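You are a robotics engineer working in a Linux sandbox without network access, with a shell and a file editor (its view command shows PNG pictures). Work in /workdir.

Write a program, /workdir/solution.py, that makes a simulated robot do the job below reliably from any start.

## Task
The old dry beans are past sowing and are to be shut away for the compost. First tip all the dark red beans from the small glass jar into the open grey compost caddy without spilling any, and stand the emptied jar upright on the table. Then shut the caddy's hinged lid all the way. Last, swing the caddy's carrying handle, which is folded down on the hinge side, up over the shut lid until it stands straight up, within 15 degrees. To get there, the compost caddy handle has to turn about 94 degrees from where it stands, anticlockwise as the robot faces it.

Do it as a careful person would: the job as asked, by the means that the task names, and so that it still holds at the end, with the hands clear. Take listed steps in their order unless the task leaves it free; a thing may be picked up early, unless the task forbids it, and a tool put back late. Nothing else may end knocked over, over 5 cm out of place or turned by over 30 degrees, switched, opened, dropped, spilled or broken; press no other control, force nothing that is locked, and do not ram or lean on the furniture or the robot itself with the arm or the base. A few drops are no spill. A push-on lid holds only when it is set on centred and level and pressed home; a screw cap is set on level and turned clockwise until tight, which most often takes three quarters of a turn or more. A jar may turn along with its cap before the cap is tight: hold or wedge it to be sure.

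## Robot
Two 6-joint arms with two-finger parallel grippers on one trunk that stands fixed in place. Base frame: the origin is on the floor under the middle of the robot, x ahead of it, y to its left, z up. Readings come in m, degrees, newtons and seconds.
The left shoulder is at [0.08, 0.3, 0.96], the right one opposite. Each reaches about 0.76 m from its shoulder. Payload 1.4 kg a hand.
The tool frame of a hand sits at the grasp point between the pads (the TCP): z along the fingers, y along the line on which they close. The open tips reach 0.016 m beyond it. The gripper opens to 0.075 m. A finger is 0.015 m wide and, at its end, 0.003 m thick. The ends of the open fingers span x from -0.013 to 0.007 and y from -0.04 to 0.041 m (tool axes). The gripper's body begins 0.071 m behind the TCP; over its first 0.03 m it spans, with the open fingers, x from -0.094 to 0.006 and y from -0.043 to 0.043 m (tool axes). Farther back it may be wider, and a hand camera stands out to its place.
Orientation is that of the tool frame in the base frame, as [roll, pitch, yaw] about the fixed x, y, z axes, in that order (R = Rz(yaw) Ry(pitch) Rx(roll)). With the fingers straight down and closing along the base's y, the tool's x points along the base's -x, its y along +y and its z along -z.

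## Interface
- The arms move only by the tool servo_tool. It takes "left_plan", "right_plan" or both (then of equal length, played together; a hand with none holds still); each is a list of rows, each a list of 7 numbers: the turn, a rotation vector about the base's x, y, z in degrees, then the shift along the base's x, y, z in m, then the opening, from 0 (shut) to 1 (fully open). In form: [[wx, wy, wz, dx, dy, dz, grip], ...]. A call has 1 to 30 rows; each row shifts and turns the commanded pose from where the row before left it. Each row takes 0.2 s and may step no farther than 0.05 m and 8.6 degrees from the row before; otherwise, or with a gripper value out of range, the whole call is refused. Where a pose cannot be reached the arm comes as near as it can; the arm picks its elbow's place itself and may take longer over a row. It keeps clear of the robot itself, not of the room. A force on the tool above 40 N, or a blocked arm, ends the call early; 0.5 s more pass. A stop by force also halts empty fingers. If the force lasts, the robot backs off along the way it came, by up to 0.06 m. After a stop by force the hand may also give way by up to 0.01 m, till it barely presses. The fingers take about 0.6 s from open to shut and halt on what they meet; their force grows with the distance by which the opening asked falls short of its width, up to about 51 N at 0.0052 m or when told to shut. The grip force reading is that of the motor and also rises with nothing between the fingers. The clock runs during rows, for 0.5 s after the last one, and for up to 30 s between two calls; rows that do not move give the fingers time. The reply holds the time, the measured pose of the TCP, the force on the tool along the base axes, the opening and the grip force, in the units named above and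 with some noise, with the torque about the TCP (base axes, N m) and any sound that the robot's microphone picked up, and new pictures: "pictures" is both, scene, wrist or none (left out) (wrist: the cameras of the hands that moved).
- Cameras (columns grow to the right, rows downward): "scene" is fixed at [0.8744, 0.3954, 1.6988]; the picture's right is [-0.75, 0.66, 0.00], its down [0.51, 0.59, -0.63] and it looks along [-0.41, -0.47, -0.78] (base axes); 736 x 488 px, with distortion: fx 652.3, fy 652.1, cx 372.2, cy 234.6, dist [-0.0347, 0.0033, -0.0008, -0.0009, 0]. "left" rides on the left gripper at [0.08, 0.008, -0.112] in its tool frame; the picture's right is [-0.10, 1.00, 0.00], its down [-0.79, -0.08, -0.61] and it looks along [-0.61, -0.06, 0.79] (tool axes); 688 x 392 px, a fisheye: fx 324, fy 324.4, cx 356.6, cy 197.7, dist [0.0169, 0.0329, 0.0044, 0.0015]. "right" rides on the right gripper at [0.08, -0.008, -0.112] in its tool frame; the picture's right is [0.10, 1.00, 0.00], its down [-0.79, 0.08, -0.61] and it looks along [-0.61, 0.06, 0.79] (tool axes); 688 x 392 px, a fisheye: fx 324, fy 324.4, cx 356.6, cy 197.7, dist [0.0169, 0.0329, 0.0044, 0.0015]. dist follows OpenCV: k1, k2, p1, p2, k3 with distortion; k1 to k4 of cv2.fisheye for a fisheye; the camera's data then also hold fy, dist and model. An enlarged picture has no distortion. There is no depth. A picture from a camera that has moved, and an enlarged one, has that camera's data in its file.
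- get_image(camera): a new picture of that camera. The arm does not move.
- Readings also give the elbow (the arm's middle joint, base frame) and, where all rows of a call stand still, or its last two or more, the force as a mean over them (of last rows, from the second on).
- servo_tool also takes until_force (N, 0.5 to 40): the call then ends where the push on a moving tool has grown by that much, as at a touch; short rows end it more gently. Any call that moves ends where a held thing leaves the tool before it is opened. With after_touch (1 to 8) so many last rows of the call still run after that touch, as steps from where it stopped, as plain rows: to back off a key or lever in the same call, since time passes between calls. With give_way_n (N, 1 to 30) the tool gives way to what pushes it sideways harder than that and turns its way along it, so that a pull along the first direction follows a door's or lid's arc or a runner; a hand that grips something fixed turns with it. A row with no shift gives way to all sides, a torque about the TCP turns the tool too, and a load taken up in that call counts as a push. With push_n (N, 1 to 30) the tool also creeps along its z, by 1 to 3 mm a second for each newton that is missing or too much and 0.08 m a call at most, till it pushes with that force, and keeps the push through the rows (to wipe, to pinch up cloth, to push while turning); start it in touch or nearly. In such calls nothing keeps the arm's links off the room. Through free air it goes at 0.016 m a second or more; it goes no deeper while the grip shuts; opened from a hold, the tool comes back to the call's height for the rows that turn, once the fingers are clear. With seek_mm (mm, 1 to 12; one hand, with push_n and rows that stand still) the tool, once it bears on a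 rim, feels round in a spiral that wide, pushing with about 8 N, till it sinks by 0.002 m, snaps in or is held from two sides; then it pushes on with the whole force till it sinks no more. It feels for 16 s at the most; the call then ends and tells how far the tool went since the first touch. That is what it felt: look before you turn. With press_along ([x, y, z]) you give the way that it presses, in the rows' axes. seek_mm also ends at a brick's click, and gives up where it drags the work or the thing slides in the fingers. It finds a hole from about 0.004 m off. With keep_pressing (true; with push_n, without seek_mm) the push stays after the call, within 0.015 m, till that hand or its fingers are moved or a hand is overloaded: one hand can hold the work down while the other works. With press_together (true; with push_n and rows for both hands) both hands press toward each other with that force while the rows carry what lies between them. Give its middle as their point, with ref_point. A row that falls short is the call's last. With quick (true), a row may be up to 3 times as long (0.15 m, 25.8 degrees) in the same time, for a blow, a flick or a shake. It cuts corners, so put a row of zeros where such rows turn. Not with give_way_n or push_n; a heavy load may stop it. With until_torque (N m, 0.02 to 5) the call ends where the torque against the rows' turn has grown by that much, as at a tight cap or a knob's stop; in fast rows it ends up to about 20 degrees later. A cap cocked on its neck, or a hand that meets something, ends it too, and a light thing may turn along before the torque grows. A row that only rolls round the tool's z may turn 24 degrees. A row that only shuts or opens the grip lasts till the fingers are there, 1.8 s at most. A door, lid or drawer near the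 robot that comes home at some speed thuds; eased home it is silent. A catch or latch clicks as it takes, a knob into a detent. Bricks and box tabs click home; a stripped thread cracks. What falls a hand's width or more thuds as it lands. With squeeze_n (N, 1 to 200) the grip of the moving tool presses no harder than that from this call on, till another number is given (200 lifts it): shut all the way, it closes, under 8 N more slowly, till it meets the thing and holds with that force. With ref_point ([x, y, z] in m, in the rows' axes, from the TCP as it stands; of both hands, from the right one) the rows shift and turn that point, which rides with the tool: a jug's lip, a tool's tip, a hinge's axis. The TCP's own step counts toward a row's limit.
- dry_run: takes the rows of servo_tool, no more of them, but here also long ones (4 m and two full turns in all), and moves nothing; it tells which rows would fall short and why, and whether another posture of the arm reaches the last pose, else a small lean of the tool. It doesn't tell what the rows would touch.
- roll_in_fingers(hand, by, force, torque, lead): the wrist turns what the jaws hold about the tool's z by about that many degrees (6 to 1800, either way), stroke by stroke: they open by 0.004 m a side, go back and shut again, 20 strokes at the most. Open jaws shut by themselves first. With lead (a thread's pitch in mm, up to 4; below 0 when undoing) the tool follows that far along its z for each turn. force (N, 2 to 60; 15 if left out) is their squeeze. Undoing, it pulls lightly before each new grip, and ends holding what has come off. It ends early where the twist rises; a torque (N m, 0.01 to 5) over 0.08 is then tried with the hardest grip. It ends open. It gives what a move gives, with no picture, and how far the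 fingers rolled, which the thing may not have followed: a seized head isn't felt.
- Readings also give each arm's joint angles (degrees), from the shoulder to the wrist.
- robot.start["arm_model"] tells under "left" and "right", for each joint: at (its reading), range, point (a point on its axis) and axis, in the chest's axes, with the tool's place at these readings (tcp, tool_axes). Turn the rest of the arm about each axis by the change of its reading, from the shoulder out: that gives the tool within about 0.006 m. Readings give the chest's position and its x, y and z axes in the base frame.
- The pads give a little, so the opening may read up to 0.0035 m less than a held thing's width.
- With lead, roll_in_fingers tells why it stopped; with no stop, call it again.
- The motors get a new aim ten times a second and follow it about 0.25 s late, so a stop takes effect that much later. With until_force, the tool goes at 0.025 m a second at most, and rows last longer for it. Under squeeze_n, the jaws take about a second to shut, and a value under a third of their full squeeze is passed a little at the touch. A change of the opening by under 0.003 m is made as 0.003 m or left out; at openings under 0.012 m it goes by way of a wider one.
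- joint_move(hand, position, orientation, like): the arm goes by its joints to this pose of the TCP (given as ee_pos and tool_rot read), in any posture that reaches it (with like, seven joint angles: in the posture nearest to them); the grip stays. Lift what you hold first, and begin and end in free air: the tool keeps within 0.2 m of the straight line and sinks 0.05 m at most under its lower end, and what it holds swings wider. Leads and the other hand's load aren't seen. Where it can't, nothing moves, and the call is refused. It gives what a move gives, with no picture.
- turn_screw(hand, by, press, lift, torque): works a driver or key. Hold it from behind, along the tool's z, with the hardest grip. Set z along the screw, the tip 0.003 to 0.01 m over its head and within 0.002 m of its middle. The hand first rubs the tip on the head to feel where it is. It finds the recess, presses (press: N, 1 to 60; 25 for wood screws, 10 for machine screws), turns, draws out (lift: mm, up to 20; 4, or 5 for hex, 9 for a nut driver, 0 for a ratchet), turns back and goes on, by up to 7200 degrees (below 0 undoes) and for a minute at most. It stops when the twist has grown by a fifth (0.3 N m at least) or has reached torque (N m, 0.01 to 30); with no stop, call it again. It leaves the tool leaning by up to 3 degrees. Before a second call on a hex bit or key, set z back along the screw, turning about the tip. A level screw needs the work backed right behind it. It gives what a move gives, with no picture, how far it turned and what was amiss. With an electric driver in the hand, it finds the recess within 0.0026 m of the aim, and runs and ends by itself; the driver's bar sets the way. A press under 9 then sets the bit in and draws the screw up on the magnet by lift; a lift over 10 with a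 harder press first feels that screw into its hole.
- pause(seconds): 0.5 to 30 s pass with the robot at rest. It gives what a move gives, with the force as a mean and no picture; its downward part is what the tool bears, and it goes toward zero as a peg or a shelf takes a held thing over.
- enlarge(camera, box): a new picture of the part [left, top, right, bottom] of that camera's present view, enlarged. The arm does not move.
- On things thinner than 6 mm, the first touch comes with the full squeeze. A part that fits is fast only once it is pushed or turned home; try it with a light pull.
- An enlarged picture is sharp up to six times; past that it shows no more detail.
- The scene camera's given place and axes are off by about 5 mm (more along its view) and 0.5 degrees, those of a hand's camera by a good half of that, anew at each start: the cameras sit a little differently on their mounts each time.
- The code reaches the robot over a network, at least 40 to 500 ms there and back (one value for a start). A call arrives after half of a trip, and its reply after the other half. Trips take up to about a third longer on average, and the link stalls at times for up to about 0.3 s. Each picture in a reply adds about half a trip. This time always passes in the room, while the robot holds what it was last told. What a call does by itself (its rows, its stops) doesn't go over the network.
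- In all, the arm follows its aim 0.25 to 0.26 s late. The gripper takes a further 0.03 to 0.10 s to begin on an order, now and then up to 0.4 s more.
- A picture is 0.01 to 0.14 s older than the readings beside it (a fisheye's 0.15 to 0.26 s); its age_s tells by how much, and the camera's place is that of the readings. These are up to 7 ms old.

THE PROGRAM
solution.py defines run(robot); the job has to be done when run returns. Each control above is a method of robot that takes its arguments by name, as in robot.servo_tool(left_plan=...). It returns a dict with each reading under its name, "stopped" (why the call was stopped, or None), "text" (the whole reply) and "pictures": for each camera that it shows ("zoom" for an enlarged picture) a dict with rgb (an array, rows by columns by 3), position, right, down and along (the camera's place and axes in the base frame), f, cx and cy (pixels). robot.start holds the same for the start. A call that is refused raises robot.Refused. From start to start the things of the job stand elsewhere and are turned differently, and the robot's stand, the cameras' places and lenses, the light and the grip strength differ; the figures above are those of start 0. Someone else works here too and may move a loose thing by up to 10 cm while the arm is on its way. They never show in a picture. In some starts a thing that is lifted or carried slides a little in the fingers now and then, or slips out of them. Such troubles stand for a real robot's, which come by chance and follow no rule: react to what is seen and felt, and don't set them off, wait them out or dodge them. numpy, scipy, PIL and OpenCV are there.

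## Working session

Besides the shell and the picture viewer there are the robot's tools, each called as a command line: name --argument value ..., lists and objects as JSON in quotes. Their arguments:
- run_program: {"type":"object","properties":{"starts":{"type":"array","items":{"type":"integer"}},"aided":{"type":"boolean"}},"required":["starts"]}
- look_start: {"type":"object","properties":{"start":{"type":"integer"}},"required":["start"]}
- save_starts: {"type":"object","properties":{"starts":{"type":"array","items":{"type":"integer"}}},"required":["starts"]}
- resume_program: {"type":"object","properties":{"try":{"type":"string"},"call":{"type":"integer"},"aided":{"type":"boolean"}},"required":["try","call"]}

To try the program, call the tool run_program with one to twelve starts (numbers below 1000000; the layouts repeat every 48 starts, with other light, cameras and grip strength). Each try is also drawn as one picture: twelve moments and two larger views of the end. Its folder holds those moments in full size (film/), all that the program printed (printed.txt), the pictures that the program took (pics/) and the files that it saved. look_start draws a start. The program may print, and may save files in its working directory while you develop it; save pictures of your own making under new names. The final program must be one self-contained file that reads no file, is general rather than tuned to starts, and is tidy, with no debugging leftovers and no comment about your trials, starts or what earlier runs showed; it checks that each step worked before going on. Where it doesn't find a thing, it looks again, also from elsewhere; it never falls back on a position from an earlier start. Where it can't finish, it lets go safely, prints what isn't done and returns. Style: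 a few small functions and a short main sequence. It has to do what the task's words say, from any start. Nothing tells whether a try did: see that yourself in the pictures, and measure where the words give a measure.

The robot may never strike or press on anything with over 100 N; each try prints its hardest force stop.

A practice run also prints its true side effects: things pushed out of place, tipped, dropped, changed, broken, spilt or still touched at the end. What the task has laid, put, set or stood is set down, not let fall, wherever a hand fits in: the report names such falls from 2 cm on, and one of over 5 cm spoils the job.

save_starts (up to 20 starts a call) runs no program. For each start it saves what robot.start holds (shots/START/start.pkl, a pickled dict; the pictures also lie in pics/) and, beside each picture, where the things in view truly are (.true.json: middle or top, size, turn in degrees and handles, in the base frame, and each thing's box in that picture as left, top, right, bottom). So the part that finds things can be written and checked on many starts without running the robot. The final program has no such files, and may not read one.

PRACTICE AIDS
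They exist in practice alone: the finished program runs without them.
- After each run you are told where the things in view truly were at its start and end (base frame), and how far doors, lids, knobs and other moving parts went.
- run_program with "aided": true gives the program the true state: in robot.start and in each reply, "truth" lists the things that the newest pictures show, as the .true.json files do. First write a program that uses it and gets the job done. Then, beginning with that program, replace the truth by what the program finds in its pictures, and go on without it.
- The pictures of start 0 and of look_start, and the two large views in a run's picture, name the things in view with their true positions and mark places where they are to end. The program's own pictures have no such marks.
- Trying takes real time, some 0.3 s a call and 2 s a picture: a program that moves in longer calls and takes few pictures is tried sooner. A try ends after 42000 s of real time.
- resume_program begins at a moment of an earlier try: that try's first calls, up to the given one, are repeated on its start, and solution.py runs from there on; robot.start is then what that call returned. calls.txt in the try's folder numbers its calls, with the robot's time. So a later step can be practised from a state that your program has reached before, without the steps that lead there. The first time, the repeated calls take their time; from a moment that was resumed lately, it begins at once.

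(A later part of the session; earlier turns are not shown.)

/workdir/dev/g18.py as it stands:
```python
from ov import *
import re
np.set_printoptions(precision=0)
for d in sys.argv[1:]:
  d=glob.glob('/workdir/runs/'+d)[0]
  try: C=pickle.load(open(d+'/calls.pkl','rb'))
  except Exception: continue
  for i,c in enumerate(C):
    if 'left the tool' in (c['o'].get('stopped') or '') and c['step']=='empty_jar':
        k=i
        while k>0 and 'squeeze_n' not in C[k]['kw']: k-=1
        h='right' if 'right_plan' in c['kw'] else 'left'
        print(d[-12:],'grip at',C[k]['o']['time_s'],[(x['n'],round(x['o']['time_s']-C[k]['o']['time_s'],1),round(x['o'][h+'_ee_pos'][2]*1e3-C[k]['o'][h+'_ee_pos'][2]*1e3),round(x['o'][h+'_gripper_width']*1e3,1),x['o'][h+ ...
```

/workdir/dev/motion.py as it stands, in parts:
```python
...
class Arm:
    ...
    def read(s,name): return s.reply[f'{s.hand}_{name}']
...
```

```bash
cd /workdir/dev; cat src/c_plan.py
```

```text
from a_base import *


# ---------------------------------------------------------------- planning

def short(value, wanted, scale):
    """A cost that is about 1 at the wanted value, fades above it and climbs below it."""
    return 2 * np.logaddexp(0, (wanted - value) / scale) ** 2


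def gaps(hand, q, shape, solids, touched=()):
    """The arm's distance from each solid; the fingertips don't count for the touched ones."""
    centres, radii = arm_balls(hand, q, shape)
    firsts = [0] * len(solids) + [TIPS] * len(touched)
    return np.stack([(distance(centres[..., first:, :], solid) - radii[first:]).min(-1)
                     for solid, first in zip([*solids, *touched], firsts)], -1)


def strain(hand, poses, shape, solids, touched=(), clear=0.02):
    """The cost of taking the tool through poses (plans x steps): joint ends, reach, jumps and near misses.

    A nearly straight elbow costs too, as the joints' friction then reads as a great force on the tool.
    """
    q, slack = solve(hand, poses)
    cost = short(joint_room(q), rad(0.5), rad(1)) + short(slack, 0, 0.002) + 0.2 * short(slack, 0.012, 0.006)
    cost += short(gaps(hand, q, shape, solids, touched), clear, 0.008).sum(-1)
    jumps = np.abs(np.diff(q, axis=-2)).max((-1, -2), initial=0)
    return (cost.max(-1) + cost.mean(-1)) / 2 + short(-jumps, -rad(50), rad(8))


def tilt_of(jar):
    return np.arccos(np.clip(jar[..., 2, 2], -1, 1))


def plan_route(hand, start, goal, shape, solids, jar=None):
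    """Postures that lead round the solids and high over the table, a held jar never tilting far."""
    t, ends = np.linspace(0, 1, 28)[:, None], np.array([start, goal])
    bulge = 4 * t * (1 - t)

    def path(v):
        return start + (goal - start) * t + bulge * (v[..., None, :6] * (1 - t) + v[..., None, 6:] * t)

    def overtilt(q):
        if jar is None:
            return np.zeros(q.shape[:-1])
        allowed = np.maximum(np.linspace(*tilt_of(tool_at(hand, ends) @ jar), len(t)), rad(48))
        return np.maximum(tilt_of(tool_at(hand, q) @ jar) - allowed, 0)

    def cost(v):
        q = path(v)
        gap = gaps(hand, q, shape, [table_top(), *solids])
        steps = short(gap[..., 1:], 0.03, 0.012).sum(-1) + short(gap[..., 0], 0.1 * np.sqrt(bulge[:, 0]), 0.015)
        steps += 40 * np.maximum(-joint_room(q), 0) + 0.3 * short(q[..., 2], rad(45), rad(6)) + 1000 * np.maximum(0.008 - gap, 0).sum(-1)
        return (steps + (overtilt(q) / rad(4)) ** 2).mean(-1) + 0.5 * (v**2).sum(-1)

    at_start, at_goal = gaps(hand, ends, shape, solids)
    needed = np.minimum(at_start - 0.005, np.clip(at_goal - 0.005, -0.004, 0.015))
    for chains in (1, 4, 8):
        q = path(search(cost, [-1.2] * 12, [1.2] * 12, chains=chains, rounds=30, seeds=30)[0])
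        if (gaps(hand, q, shape, solids) > needed).all() and overtilt(q).max() < rad(8) and joint_room(q).min() > min(joint_room(ends).min(), 0) - rad(3):
            return q
    raise Hitch("there is no clear way for the arm")


def backed(pose, back):
    """The tool pose drawn back from a grip on the jar, on a line that slopes up a little."""
    level = unit(pose[..., :3, 2] * [1, 1, 0])
    return frame(np.asarray(back)[..., None] * (0.2 * UP - level)) @ pose


def side_grip(yaw, pitch, height, depth):
    """The tool's pose in the jar's frame."""
    return turn(UP, yaw) @ shift(depth, 0, height) @ turn(Y, pitch) @ LEVEL


def plan_grasp(hand, jar, solids):
    """A grip from the side, and its cost."""
    def cost(v):
        poses = backed((jar @ side_grip(*v.T))[:, None], np.array([0.1, 0.05, 0]))
        q = posture(hand, poses[:, -1])
        low = short(gaps(hand, q, hand_balls(OPEN), [table_top(jar[2, 3])])[:, 0], 0.011, 0.002)
        odd = (((v[:, 1:] - [rad(24), 0.062, 0]) / [rad(6), 0.01, 0.006]) ** 2).sum(-1) + q[:, 4] ** 2
        return strain(hand, poses, hand_balls(OPEN), solids) + low + odd

    v, cost = search(cost, [-2.5, rad(14), 0.05, -0.028], [2.5, rad(35), 0.078, 0.004], chains=2)
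    return side_grip(*v), cost


def plan_rest(hand, jar, held, solids):
    """The nearest pose to this one at which the hand, holding the jar so, has room to stand it and draw back."""
    def pose(v):
        return shift(v[..., 0], v[..., 1]) @ jar @ turn(UP, v[..., 2])

    def cost(v):
        tool = (pose(v) @ inverse(held))[:, None]
        return (strain(hand, tool, hand_balls(OPEN, held), solids) + strain(hand, backed(tool, [0.09]), hand_balls(OPEN), solids)
                + np.abs(v) @ [400, 400, 30])

    return pose(search(cost, [-0.12, -0.12, -0.8], [0.12, 0.12, 0.8], chains=2, rounds=25)[0])


def jar_tipped(lip, heading, tilt, side):
    """The jar's pose when it tips that way over a lip, which lies at the angle side round its rim."""
    return frame(lip) @ turn(UP, heading) @ turn(Y, tilt) @ shift(-JAR_R, 0, -JAR_H) @ turn(UP, -side)


def landing_room(caddy, lip, heading, tilt):
    """How far inside the caddy's opening the beans fall, slow and fast ones from both edges of the stream."""
    spout = (turn(UP, heading) @ turn(Y, tilt))[..., None, :3, :3]
    edge, fast = np.array([[-1, 0], [1, 0], [-1, 1], [1, 1]]).T[..., None]
    sideways, speed = edge * spout[..., 1], fast * np.interp(tilt, rad([70, 112]), [0.2, 0.55])[..., None, None]
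    start, velocity = lip[..., None, :] + 0.018 * sideways, speed * spout[..., 2] + 0.1 * sideways
    drop = np.maximum(start[..., 2] - TABLE - RIM, 0)
    time = (velocity[..., 2] + np.sqrt(velocity[..., 2] ** 2 + 2 * 9.8 * drop)) / 9.8
    return -distance(start + velocity * time[..., None], slab(caddy, (0.085, 0.098, 9), 0.025)).max(-1)


def plan_pour(hand, caddy, jar, solids, least_tilt):
    """The poses through which the jar (held at a pose in the tool frame) is tipped over the caddy, and their cost.

    A knot is the lip's place over the rim's middle (3), the hand's bearing, the side of the jar that the
    beans leave by, which is to lie between the fingers, and the tilt. The steepest knot is the hardest to
    reach, so it is found first, and the way to it is worked out backward from there.
    """
    out = caddy[:3, 3] - BASE[hand]
    shape, tool = hand_balls(2 * JAR_R, jar), inverse(jar)

    def spout(knots):
        heading = np.arctan2(out[1], out[0]) + knots[..., 3] + knots[..., 4]
        return caddy[:3, 3] + RIM * UP + knots[..., :3], heading, knots[..., 5], knots[..., 4]

    def leg(a, b, count=4):
        knots = np.linspace(a, b, count, axis=-2)
        lip, heading, tilt, side = spout(knots)
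        spill = short(landing_room(caddy, lip, heading, tilt), np.interp(tilt, rad([68, 90]), [-0.01, 0.034]), 0.008)
        spill += (side / np.interp(tilt, rad([80, 105]), rad([110, 56]))) ** 6 + 4 * knots[..., 2]
        swing = ((a - b) ** 2) @ [10, 10, 3, 0.3, 0.3, 0]
        return strain(hand, jar_tipped(lip, heading, tilt, side) @ tool, shape, solids, clear=0.032) + spill.mean(-1) + swing

    def refine(knots, k, neighbours, reach):
        box = reach * np.array([0.07, 0.07, 0.13, 1, 0.8, 0])
        knots[k], _ = search(lambda v: sum(leg(v, knots[n]) for n in neighbours), knots[k] - box, knots[k] + box,
                             chains=2, rounds=20, seeds=150)

    def shallow(knots):
        return ((POUR_BEST - knots[..., 5]) / rad(16)) ** 2

    plans = []
    for sign in (1, -1) * 4:
        if len(plans) > 1 and min(price for price, _ in plans) < 1.5:
            break
        ends = np.sort(sign * np.array([[0.3, 0], [2, 1.4]]), axis=0)
        last, _ = search(lambda v: leg(v, v, 1) + shallow(v), [-0.07, -0.07, 0.03, *ends[0], least_tilt],
                         [0.07, 0.07, 0.2, *ends[1], POUR_BEST], chains=6, rounds=50)
        knots = np.tile(last, (5, 1))
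        knots[:, 5] = np.r_[POUR_FROM, rad([85, 98, 112]), last[5]]
        for k in (3, 2, 1, 0):
            knots[k, :5] = knots[k + 1, :5]
            refine(knots, k, [k + 1], 1)
        for k in (1, 2, 3, 4, 2, 1, 0):
            refine(knots, k, [n for n in (k - 1, k + 1) if 0 <= n < 5], 0.6)
        plans.append((leg(knots[:-1], knots[1:]).max() + shallow(last), knots))
    price, knots = min(plans, key=lambda plan: plan[0])
    return jar_tipped(*spout(resample(knots, np.linspace(0, 4, 17)))), price


def fingertips_on(hand, lid, along, across, yaw, pitch, roll):
    """The tool's pose with its fingertips on the outside of the lid; yaw counts from the arm's outward line."""
    tip = (lid @ shift(-along, across, 0.015))[..., :3, 3]
    out = tip - BASE[hand]
    return frame(tip) @ turn(UP, np.arctan2(out[..., 1], out[..., 0]) + yaw) @ turn(Y, pitch) @ LEVEL @ turn(UP, roll) @ shift(z=-0.012)


def plan_nudge(hand, caddy, solids):
    """Tool poses that push the lid from behind until it sinks by its own weight, and their cost."""
    def poses(v, count):
        share = np.linspace(0, 1, count)
        angles = np.interp(share, [0, 1], [LID_OPEN + rad(15), rad(45)])
        first, last = v[..., None, :5], v[..., None, 5:]
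        return fingertips_on(hand, lid_frame(caddy, angles), *np.moveaxis(first + (last - first) * share[:, None], -1, 0)), angles

    def cost(v):
        path, angles = poses(v, 7)
        aside = 200 * ((v[:, [0, 5]] - 0.14) ** 2).sum(-1) + 100 * (v[:, [1, 6]] ** 2).sum(-1)
        swing = 0.2 * ((v[:, 2:5] - v[:, 7:]) ** 2).sum(-1)
        return strain(hand, path, hand_balls(0), solids, lid_solids(caddy, angles, 0.06)) + aside + swing

    v, price = search(cost, [0.1, -0.07, -1.6, -0.3, -2] * 2, [0.16, 0.07, 1.6, 1.5, 2] * 2, chains=3)
    return poses(v, 12)[0], price


def plan_press(hand, caddy, solids):
    """The tool's pose in which the arm presses on the lid's catch most stiffly, and its cost."""
    def pose(v):
        return fingertips_on(hand, lid_frame(caddy, 0), *v.T)

    def cost(v):
        path = shift(z=np.array([0.04, 0])) @ pose(v)[:, None]
        soft = 8 * give(hand, posture(hand, path[:, 1])) / v[:, 0] ** 2
        return strain(hand, path, hand_balls(0), solids, lid_solids(caddy, 0)) + soft + 400 * v[:, 1] ** 2

    v, price = search(cost, [0.11, -0.04, -1.5, 0.4, -2], [0.157, 0.04, 1.5, 1.7, 2], chains=2, rounds=30)
    return pose(v), price


def plan_look(hand, near, target, span, solids):
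    """A posture close to the near one in which the hand's camera looks down on the target from a span away."""
    def cost(v):
        pose = tool_at(hand, near + v)
        way = place(inverse(pose), target[None])[:, 0] - CAMERA
        askew = 30 * (1 - unit(way) @ GAZE) + 100 * (np.linalg.norm(way, axis=-1) - span) ** 2
        low = short(place(pose, CAMERA[None])[:, 0, 2] - target[2], 0.16, 0.04)
        return strain(hand, pose[:, None], hand_balls(OPEN), solids + [table_top()], clear=0.035) + askew + low + (v**2).sum(-1)

    return near + search(cost, [-0.9] * 6, [0.9] * 6, chains=2, rounds=25)[0]


def fork_fit(forks):
    """For tool poses in the handle's frame: how far the pushing finger reaches past the strap, and the strap's play."""
    outline, sides = resample(PAD, np.linspace(0, 3, 19)), np.array([1, -1])[:, None, None]
    across = np.sign(forks[..., 0, 1])[..., None, None, None] * Y * FORK / 2
    pads = place(forks[..., None, :, :], outline + sides * across)
    outside = distance(pads, slab(turn(Y, np.pi / 2), (HANDLE_R, HANDLE_W, 9), HANDLE_BEND))
    play = (sides * pads)[..., 0] - STRAP[0] + 2 * np.maximum(np.abs(outside) - 0.003, 0)
    return np.minimum(outside.max(-1), -outside.min(-1))[..., 0], play.min(-1).sum(-1)


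def plan_swing(hand, caddy, angle, solids):
    """Tool poses, in the caddy's frame, that have the strap between the fingers from that angle to upright, and their cost."""
    def forks(v, count):
        share = np.linspace(0, 1, count)
        u, flip, depth, twist0, twist1, lean0, lean1 = v.T[..., None]
        return (shift(z=-0.015 * share**2) @ strap(u) @ turn(Y, twist0 + (twist1 - twist0) * share)
                @ turn(X, lean0 + (lean1 - lean0) * share) @ turn(UP, np.copysign(np.pi / 2, flip)) @ shift(z=depth))

    def cost(v):
        angles, back = np.linspace(angle, SWING_TO, 7), shift(z=np.array([-0.07, -0.02, 0]))
        path, (overlap, play) = handle_frame(caddy, angles) @ forks(v, 7), fork_fit(forks(v, 7))
        palm = gaps(hand, posture(hand, path), PALM, body_solids(caddy) + handle_solids(caddy, angles))
        price = strain(hand, path, hand_balls(FORK), solids, clear=0.012)
        price += short(overlap.min(-1), 0.01, 0.003) + short(play.min(-1), 0.002, 0.004)
        price += short(palm[:, 0, 0], 0.035, 0.012) + short(palm[..., 1], 0.012, 0.008).mean(-1)
        for end in (0, -1):
            price += strain(hand, path[:, end, None] @ back, hand_balls(WIDE), solids, clear=0.012) / 2
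        return price + ((v[:, 2] - 0.012) / 0.012) ** 2 + 0.6 * (v[:, 3:5] ** 4).sum(-1) + 0.3 * (v[:, 3:] ** 2).sum(-1)

    v, price = search(cost, [-0.135, -1, 0, -1.3, -1.3, -1, -1], [0.135, 1, 0.03, 1.3, 1.3, 1, 1], chains=6, rounds=36)
    return handle_frame(frame(), np.linspace(angle, SWING_TO, 16)) @ forks(v, 16), price
```

```bash
cd /workdir/dev; python g18.py $(ls ../runs | grep -E '^0(2[0-9]|3[0-9])_' ) 2>&1 | cut -c1-220; cat wrap.py; cat stub.py
```

```text
/027_start64 grip at 43.2 [(20, 0.0, 0, 66.3, 50.1), (22, 4.0, 15, 66.3, 49.9), (23, 5.9, 48, 66.3, 49.6), (25, 13.4, 167, 0.0, 35.2)]
/028_start66 grip at 97.4 [(63, 0.0, 0, 67.7, 57.8), (65, 2.8, 12, 67.3, 57.6), (66, 3.8, 21, 67.7, 58.6), (67, 6.4, 67, 0.0, 43.8)]
032_start136 grip at 50.3 [(20, 0.0, 0, 68.2, 58.2), (22, 3.2, 18, 68.2, 58.4), (23, 5.0, 52, 68.2, 57.7), (25, 13.3, 112, 0.0, 39.7)]
032_start136 grip at 99.9 [(45, 0.0, 0, 67.3, 58.5), (47, 3.2, 18, 67.3, 57.9), (48, 4.9, 63, 0.0, 44.7)]
032_start136 grip at 137.0 [(65, 0.0, 0, 67.5, 57.4), (67, 3.4, 18, 66.4, 50.7), (68, 5.9, 67, 0.0, 44.4)]
032_start136 grip at 173.8 [(87, 0.0, 0, 66.7, 57.9), (89, 3.4, 20, 66.7, 58.1), (90, 5.6, 64, 0.0, 44.2)]
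032_start136 grip at 216.3 [(109, 0.0, 0, 68.4, 58.1), (111, 3.7, 28, 2.9, 57.9)]
/032_start91 grip at 46.5 [(24, 0.0, 0, 65.3, 59.7), (26, 2.9, 12, 65.3, 59.5), (27, 3.9, 17, 65.3, 60.1), (28, 5.9, 71, 0.0, 46.6)]
/032_start91 grip at 117.7 [(70, 0.0, 0, 66.1, 59.8), (72, 3.6, 15, 66.1, 60.0), (73, 5.3, 48, 66.1, 60.2), (75, 25.5, 187, 0.0, 43.6)]
033_start126 grip at 41.3 [(19, 0.0, 0, 65.9, 50.2), (22, 4.4, 16, 65.9, 50.2), (23, 6.0, 54, 65.9, 49.7), (25, 27.1, 182, 0.0, 39.0)]
036_start130 grip at 49.7 [(21, 0.0, 0, 66.3, 51.3), (23, 4.1, 4, 66.3, 50.6), (24, 5.3, 23, 66.3, 50.9), (25, 7.9, 51, 0.0, 29.1)]
036_start164 grip at 93.4 [(51, 0.0, 0, 66.3, 58.9), (55, 5.6, 24, 66.3, 58.7), (56, 7.2, 60, 66.3, 59.2), (58, 30.7, 237, 0.0, 34.1)]
036_start178 grip at 48.2 [(23, 0.0, 0, 65.8, 49.9), (25, 3.8, 6, 65.8, 49.9), (26, 4.8, 15, 65.8, 49.6), (27, 7.2, 53, 0.0, 39.0)]
"""Logging harness round main.py (development only)."""
import sys,pickle,time,traceback,functools,numpy as np
sys.path.insert(0,'/workdir/dev')
import main as M
OUT=sys.stdout
M.print=lambda *a:(print(' '.join(map(str,a))[:110]),log('PRINT',*a))
np.set_printoptions(precision=3,suppress=True,linewidth=200)
LOG=open('log.txt','w'); REC=[]; S={}; CALLS=[]; LIMIT=330
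class Enough(BaseException): pass
def log(*a): print('%5.1f'%S.get('t',0),*a,file=LOG,flush=True)
def truth(name):
    return S.get('truth',{}).get(name)
class Spy:
    def __init__(s,r): s.r=r; s.start=r.start; s.Refused=r.Refused; s.note(r.start,'start'); s.n=0
    def note(s,o,what):
        S['t']=o.get('time_s',S.get('t',0))
        for t in o.get('truth') or []: S.setdefault('truth',{})[t['name']]=t
        ex=[l for l in o['text'].split('\n') if l and not l.startswith(('time_s','left_','right_','chest')) and 'allow a turn' not in l and 'stops so far' not in l] if what in('servo_tool','joint_move') else []
        if ex: log('   !',S.get('n'),[e[:230] for e in ex if 'picture' not in e and 'truth' not in e])
    def __getattr__(s,k):
        def f(**kw):
            o=getattr(s.r,k)(**kw); s.n+=1; S['n']=s.n; s.note(o,k); CALLS.append(dict(n=s.n,kind=k,step=S.get('step'),kw=kw,o={a:b for a,b in o.items() if a not in('pictures','arm_model')},truth=dict(S.get('truth',{}))))
            if s.n>=LIMIT: raise Enough()
            return o
        return f
def hook(owner,name,after):
    f=getattr(owner,name)
    @functools.wraps(f)
    def g(*a,**k):
        t=time.time(); o=f(*a,**k); after(o,time.time()-t,*a,**k); return o
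    setattr(owner,name,g)
def tj():
    t=truth('jar of bean seeds'); return None if t is None else np.array(t['centre'])
def tc():
    c,l=truth('compost caddy'),truth('compost caddy lid')
    if c is None: return None
    d=np.array(l['pivot'][:2])-c['centre'][:2]; return M.standing(*c['centre'][:2],np.arctan2(d[1],d[0]))
def mm(v): return (np.asarray(v)*1000).round().astype(int)
def ej(p): return mm(p[:3,3]+.043*p[:3,2]-tj()) if tj() is not None and p is not None else None
def ec(p):
    if tc() is None or p is None: return None
    r=M.row(tc(),p); return np.r_[mm(r[3:]),round(r[2])]
def now(n): t=truth(n); return t and t['now']
def on_view(v,dt,scene,camera='scene',picture=None):
    a=[a for a in scene.arms if a.hand==camera]; c=scene.carrier
    REC.append(dict(n=S.get('n',0),step=S.get('step'),camera=camera,picture=v.picture,blockers=v.blockers,correction=0,truth=dict(S.get('truth',{})),caddy=scene.caddy,jar=scene.jar,lid=scene.lid,handle=scene.handle,pose=a[0].pose if a else None,held=c and c.pose@c.jar,fits=[]))
    if c: log('   held jar err',ej(c.pose@c.jar),'tilt %.0f'%np.degrees(M.tilt_of(c.pose@c.jar)),(truth('jar of bean seeds') or {}).get('tilt'),'w',c.width)
def install():
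    sw=M.Arm.follow
    def fo(a,path,pace=1.0):
        if len(path)==15 and S.get('step')=='raise_handle': S['scene'].view(a.hand)
        sw(a,path,pace)
    M.Arm.follow=fo
    hook(M.Scene,'__init__',lambda o,dt,s,r:S.update(scene=s))
    hook(M.Scene,'view',on_view)
    hook(M.Scene,'update',lambda o,dt,s,v,th:log('update',S.get('n'),sorted(th),'missing',sorted(o),'caddy',ec(s.caddy),'jar',None if s.carrier else ej(s.jar),'scores',[round(float(f[2]),2) for f in REC[-1]['fits']]))
    hook(M,'fit',lambda o,dt,v,p,*a,**k:REC[-1]['fits'].append((p,o[0],o[1])))
    hook(M,'sight_jar',lambda o,dt,s,v,g,sl:log('empty_jar' if s.emptied else 'sight_jar',S['n'],'moved',mm((o-g)[:3,3]),'err',ej(o),'inhand',mm(M.place(M.inverse(REC[-1]['pose']),(o[:3,3]+[0,0,.06])[None])[0]),'%.2f'%REC[-1]['fits'][-1][2]))
    hook(M,'sight_caddy',lambda o,dt,s,a,v,c,sl:log('sight_caddy',S['n'],'turn',M.row(c,o)[:3].round(),'%.2f'%REC[-1]['fits'][-1][2]))
    hook(M,'lined_up',lambda o,dt,c,se,p:log('   lined_up',mm((o-c)[:3,3]),'err',ec(o)))
    def hj(o,dt,a,v):
        h=M.inverse(a.jar); log('held: pitch %.0f h %.0f d %.0f'%(np.degrees(-np.arcsin(h[2,2])),h[2,3]*1e3,h[0,3]*1e3),'%.2f'%(REC[-1]['fits'] or [[0,0,0]])[-1][2])
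    hook(M,'sight_held_jar',hj)
    hook(M,'handle_angle',lambda o,dt,*a:log('handle %.1f'%np.degrees(o),'-','true',now('compost caddy handle'),'lid',now('compost caddy lid')))
    hook(M,'bean_area',lambda o,dt,*a:log('bean_area %.0f mm2'%(o*1e6)))
    for n in ('plan_grasp','plan_nudge','plan_press','plan_swing'): hook(M,n,lambda o,dt,h,*a,n=n:log(n,h,'%.1f'%o[1]))
    hook(M,'plan_rest',lambda o,dt,h,j,*a:log('plan_rest',mm(M.row(j,o)[3:5]),'%.0f'%M.row(j,o)[2]))
    def pp(o,dt,h,c,j,so,t):
        u=o[0][:,2,:3]; log('plan_pour %.1f'%o[1],'to %.0f'%np.degrees(M.tilt_of(o[0][-1])),'side',np.degrees(np.arctan2(-u[:,1],-u[:,0]))[::4].round(),'gap',mm(M.gaps(h,M.posture(h,o[0]@M.inverse(j)),M.hand_balls(.066,j),so).min()))
    hook(M,'plan_pour',pp)
    hook(M,'plan_route',lambda o,dt,h,a,b,sh,so,j=None:log('route',h,'gap',mm(M.gaps(h,o,sh,so).min()),'table',mm(M.gaps(h,o,sh,[M.table_top()]).min()),'%.1fs'%dt))
    f=M.Arm.settle
    def settle(a,*x,**k):
        n=S['n']; e=mm((a.pose-M.tool_at(a.hand,a.goal))[:3,3]); f(a,*x,**k); log('   settle',e,'->',mm((a.pose-M.tool_at(a.hand,a.goal))[:3,3]),S['n']-n,np.degrees(a.trim+np.zeros(6)).round(1))
    M.Arm.settle=settle
    hook(M.Arm,'grip',lambda o,dt,a,w,**k:log('grip',a.hand,w,'->',a.width))
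    for n in ('clear_view','empty_jar','nudge_lid','press_lid','raise_handle','withdraw','set_down','let_go'):
        def mk(f,n=n):
            @functools.wraps(f)
            def g(*a,**k):
                log('==',n,'call',S.get('n',0))
                if n not in('set_down','let_go'): S['step']=n
                try: return f(*a,**k)
                except M.Hitch as e: log('HITCH',n,e); raise
            return g
        setattr(M,n,mk(getattr(M,n)))
    skip=open('/workdir/dev/skip.txt').read().split()
    M.STEPS[:]=[(getattr(M,f.__name__),w) for f,w in M.STEPS if f.__name__ not in skip]
def run(robot):
    install(); t=time.time()
    try: M.run(Spy(robot))
    except Enough: print('CUT')
    except Exception: log(traceback.format_exc()); print('CRASH',traceback.format_exc()[-300:])
    log('end real %.0f'%(time.time()-t)); pickle.dump(REC,open('rec.pkl','wb')); pickle.dump(CALLS,open('calls.pkl','wb'))
import sys; sys.path.insert(0,'/workdir/dev')
from wrap import run
```

```bash
cd /workdir/runs; for r in $(ls | cut -c1-3 | sort -u); do n=$(ls -d ${r}_* | wc -l); s=$(grep -l -E 'left the tool|slipped' ${r}_*/log.txt ${r}_*/printed.txt 2>/dev/null | cut -d/ -f1 | sort -u | sed 's/.*start//' | tr '\n' ' '); echo "$r n=$n : $s"; done; grep -h 'left the tool' 0[01]*/log.txt 02[0-6]*/log.txt | grep -v HITCH | cut -c1-150 | head -40
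```

```text
002 n=1 : 
005 n=1 : 
006 n=1 : 
007 n=1 : 
008 n=4 : 
009 n=1 : 
010 n=1 : 
011 n=1 : 
012 n=1 : 
013 n=2 : 
014 n=2 : 41 
015 n=1 : 
016 n=3 : 
017 n=1 : 
018 n=1 : 
019 n=1 : 
020 n=6 : 1 
021 n=1 : 
022 n=1 : 
023 n=1 : 
024 n=6 : 22 25 
025 n=6 : 
026 n=12 : 59 
027 n=12 : 64 66 
028 n=12 : 66 
029 n=12 : 121 
030 n=12 : 
031 n=1 : 
032 n=12 : 136 169 91 
033 n=12 : 126 
034 n=12 : 1014 1023 
035 n=2 : 
036 n=12 : 130 164 178 
 41.7    ! 24 ['stopped in row 5 (right hand): the held thing left the tool; the commanded pose is now the measured one']
291.3    ! 149 ['stopped in row 8 (right hand): the held thing left the tool; the commanded pose is now the measured one']
295.2 PRINT raise_handle: the right arm stopped in row 8 (right hand): the held thing left the tool; the commanded pose is now the measured one
 48.3    ! 29 ['stopped in row 5 (right hand): the held thing left the tool; the commanded pose is now the measured one']
 48.3 PRINT tip_beans: the right arm stopped in row 5 (right hand): the held thing left the tool; the commanded pose is now the measured one
224.8    ! 123 ['stopped in row 6 (left hand): the held thing left the tool; the commanded pose is now the measured one']
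228.4 PRINT raise_handle: the left arm stopped in row 6 (left hand): the held thing left the tool; the commanded pose is now the measured one
120.2    ! 58 ['heard: thud', 'stopped in row 14 (right hand): the held thing left the tool; the commanded pose is now the measured one']
120.2 PRINT tip_beans: the right arm stopped in row 14 (right hand): the held thing left the tool; the commanded pose is now the measured one
```

```bash
cd /workdir/dev; cp -r src src_036; wc -l main.py; awk 'length>120 {print FILENAME":"FNR": "length}' src/*.py | wc -l; awk 'length>120 {print FILENAME":"FNR": "$0}' src/*.py; python - <<'E'
import ast,re
s=open('main.py').read(); t=ast.parse(s)
names=[]
for n in ast.walk(t):
    if isinstance(n,(ast.FunctionDef,ast.ClassDef)): names.append(n.name)
for n in t.body:
    if isinstance(n,ast.Assign):
        for x in ast.walk(n.targets[0]):
            if isinstance(x,ast.Name): names.append(x.id)
print('once:',[n for n in names if len(re.findall(r'\b'+n+r'\b',s))<2])
print('nodoc:',[(n.name,n.end_lineno-n.lineno) for n in ast.walk(t) if isinstance(n,ast.FunctionDef) and not ast.get_docstring(n) and n.end_lineno-n.lineno>3])
print('long:',[(n.name,n.end_lineno-n.lineno) for n in ast.walk(t) if isinstance(n,ast.FunctionDef) and n.end_lineno-n.lineno>22])
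E
```

```text
1302 main.py
25
src/a_base.py:178:     """How far the arm is from a joint's end, from folding its hand onto itself and from having its wrist over its base."""
src/a_base.py:186:                    [-6, 10, -36, 12], [-34, 11, -38, 13], [-10, 15, -58, 18], [-44, 15, -58, 18], [-78, 16, -64, 18]]) / 1e3
src/a_base.py:187: PALM = np.array([[x, y, -83, 17] for x in (-8, -44, -80) for y in (-32, 0, 32)] + [[-44, 0, z, 33] for z in (-112, -145, -178)]
src/a_base.py:257:     return [slab(handle_frame(caddy, angle) @ shift(z=HANDLE_R / 2), (STRAP[0], HANDLE_W + STRAP[1], HANDLE_R / 2 + STRAP[1]))]
src/a_base.py:270: PLANTS = [slab(shift(0.18, 0.72, 0.5), (0.3, 0.3, 0.445), 0.05), slab(turn(UP, rad(45)) @ shift(1.09, 0.1, 0.5), (0.3, 0.4, 0.56), 0.07)]
src/b_vision.py:17:         self.red = np.clip(np.min([more_red + more_blue, 2 * (more_red - more_blue), 0.5 + more_blue], 0) / 0.12 - 1, 0, 1)
src/b_vision.py:164: COVER = np.vstack(rings((0.091, 0.032, -0.0005), (0.095, 0.036, 0.004), (0.095, 0.036, 0.008), (0.0935, 0.034, 0.011), (0.09, 0.031, 0.0125)))
src/b_vision.py:193:     greyness = (lambda poses: 0.3 * view.mean(view.grey, poses, core, outside=0.8)) if len(core) else (lambda poses: 0.25)
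src/b_vision.py:194:     return fit(view, caddy, lambda pose: caddy_dashes(view, pose, lid, handle, 0.005, hidden_by), [slack] * 3, [2.5 * slack] * 3, greyness)
src/c_plan.py:53:         steps += 40 * np.maximum(-joint_room(q), 0) + 0.3 * short(q[..., 2], rad(45), rad(6)) + 1000 * np.maximum(0.008 - gap, 0).sum(-1)
src/c_plan.py:60:         if (gaps(hand, q, shape, solids) > needed).all() and overtilt(q).max() < rad(8) and joint_room(q).min() > min(joint_room(ends).min(), 0) - rad(3):
src/c_plan.py:96:         return (strain(hand, tool, hand_balls(OPEN, held), solids) + strain(hand, backed(tool, [0.09]), hand_balls(OPEN), solids)
src/c_plan.py:138:         return strain(hand, jar_tipped(lip, heading, tilt, side) @ tool, shape, solids, clear=0.032) + spill.mean(-1) + swing
src/c_plan.py:171:     return frame(tip) @ turn(UP, np.arctan2(out[..., 1], out[..., 0]) + yaw) @ turn(Y, pitch) @ LEVEL @ turn(UP, roll) @ shift(z=-0.012)
src/c_plan.py:180:         return fingertips_on(hand, lid_frame(caddy, angles), *np.moveaxis(first + (last - first) * share[:, None], -1, 0)), angles
src/c_plan.py:213:         return strain(hand, pose[:, None], hand_balls(OPEN), solids + [table_top()], clear=0.035) + askew + low + (v**2).sum(-1)
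src/c_plan.py:229:     """Tool poses, in the caddy's frame, that have the strap between the fingers from that angle to upright, and their cost."""
src/d_motion.py:53:         aims = np.vstack([self.aim, np.clip(path + self.load * levers(self.hand, path)[..., 2] / STIFFNESS + self.trim, LOW, HIGH)])
src/d_motion.py:55:         sizes = [max(np.linalg.norm(step[:3]) / 7, np.linalg.norm(step[3:]) / 0.04, 1e-6) for step in map(row, poses, poses[1:])]
src/d_motion.py:108:         self.reply = self.robot.joint_move(hand=self.hand, position=self.target[:3, 3].tolist(), orientation=angles.tolist())
src/d_motion.py:126:             solids += body_solids(self.caddy) + lid * lid_solids(self.caddy, self.lid) + handle * handle_solids(self.caddy, self.handle)
src/d_motion.py:207:     pose, score = fit_jar(view, guess, scene.solids(handle=False, jar=False), [slack, slack, min(slack, 0.025)], [0.06, 0.06, 0])
src/d_motion.py:433:     arm.travel(posture(arm.hand, caddy @ fork @ shift(z=-0.07)), displaced(scene.solids(), caddy @ inverse(scene.caddy)))
src/d_motion.py:464:     arm, swing = scene.cheapest(lambda hand: plan_swing(hand, scene.caddy, scene.handle, scene.solids(handle=False) + [table_top()]))
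src/d_motion.py:513:          (nudge_lid, "lowering the lid"), (press_lid, "pressing the lid shut"), (raise_handle, "standing the handle straight up")]
once: []
nodoc: [('frame', 4), ('distance', 5), ('let_go', 4), ('press_lid', 18), ('measure_handle', 7), ('raise_handle', 13), ('run', 6), ('__init__', 12), ('project', 10), ('pick', 4), ('evidence', 5), ('overtilt', 4), ('cost', 5), ('cost', 5), ('leg', 6), ('poses', 4), ('cost', 4), ('cost', 5), ('forks', 4), ('cost', 9), ('send', 8), ('park', 5), ('solids', 6), ('close_up', 5)]
long: [('plan_route', 27), ('plan_pour', 46), ('take_jar', 26)]
```

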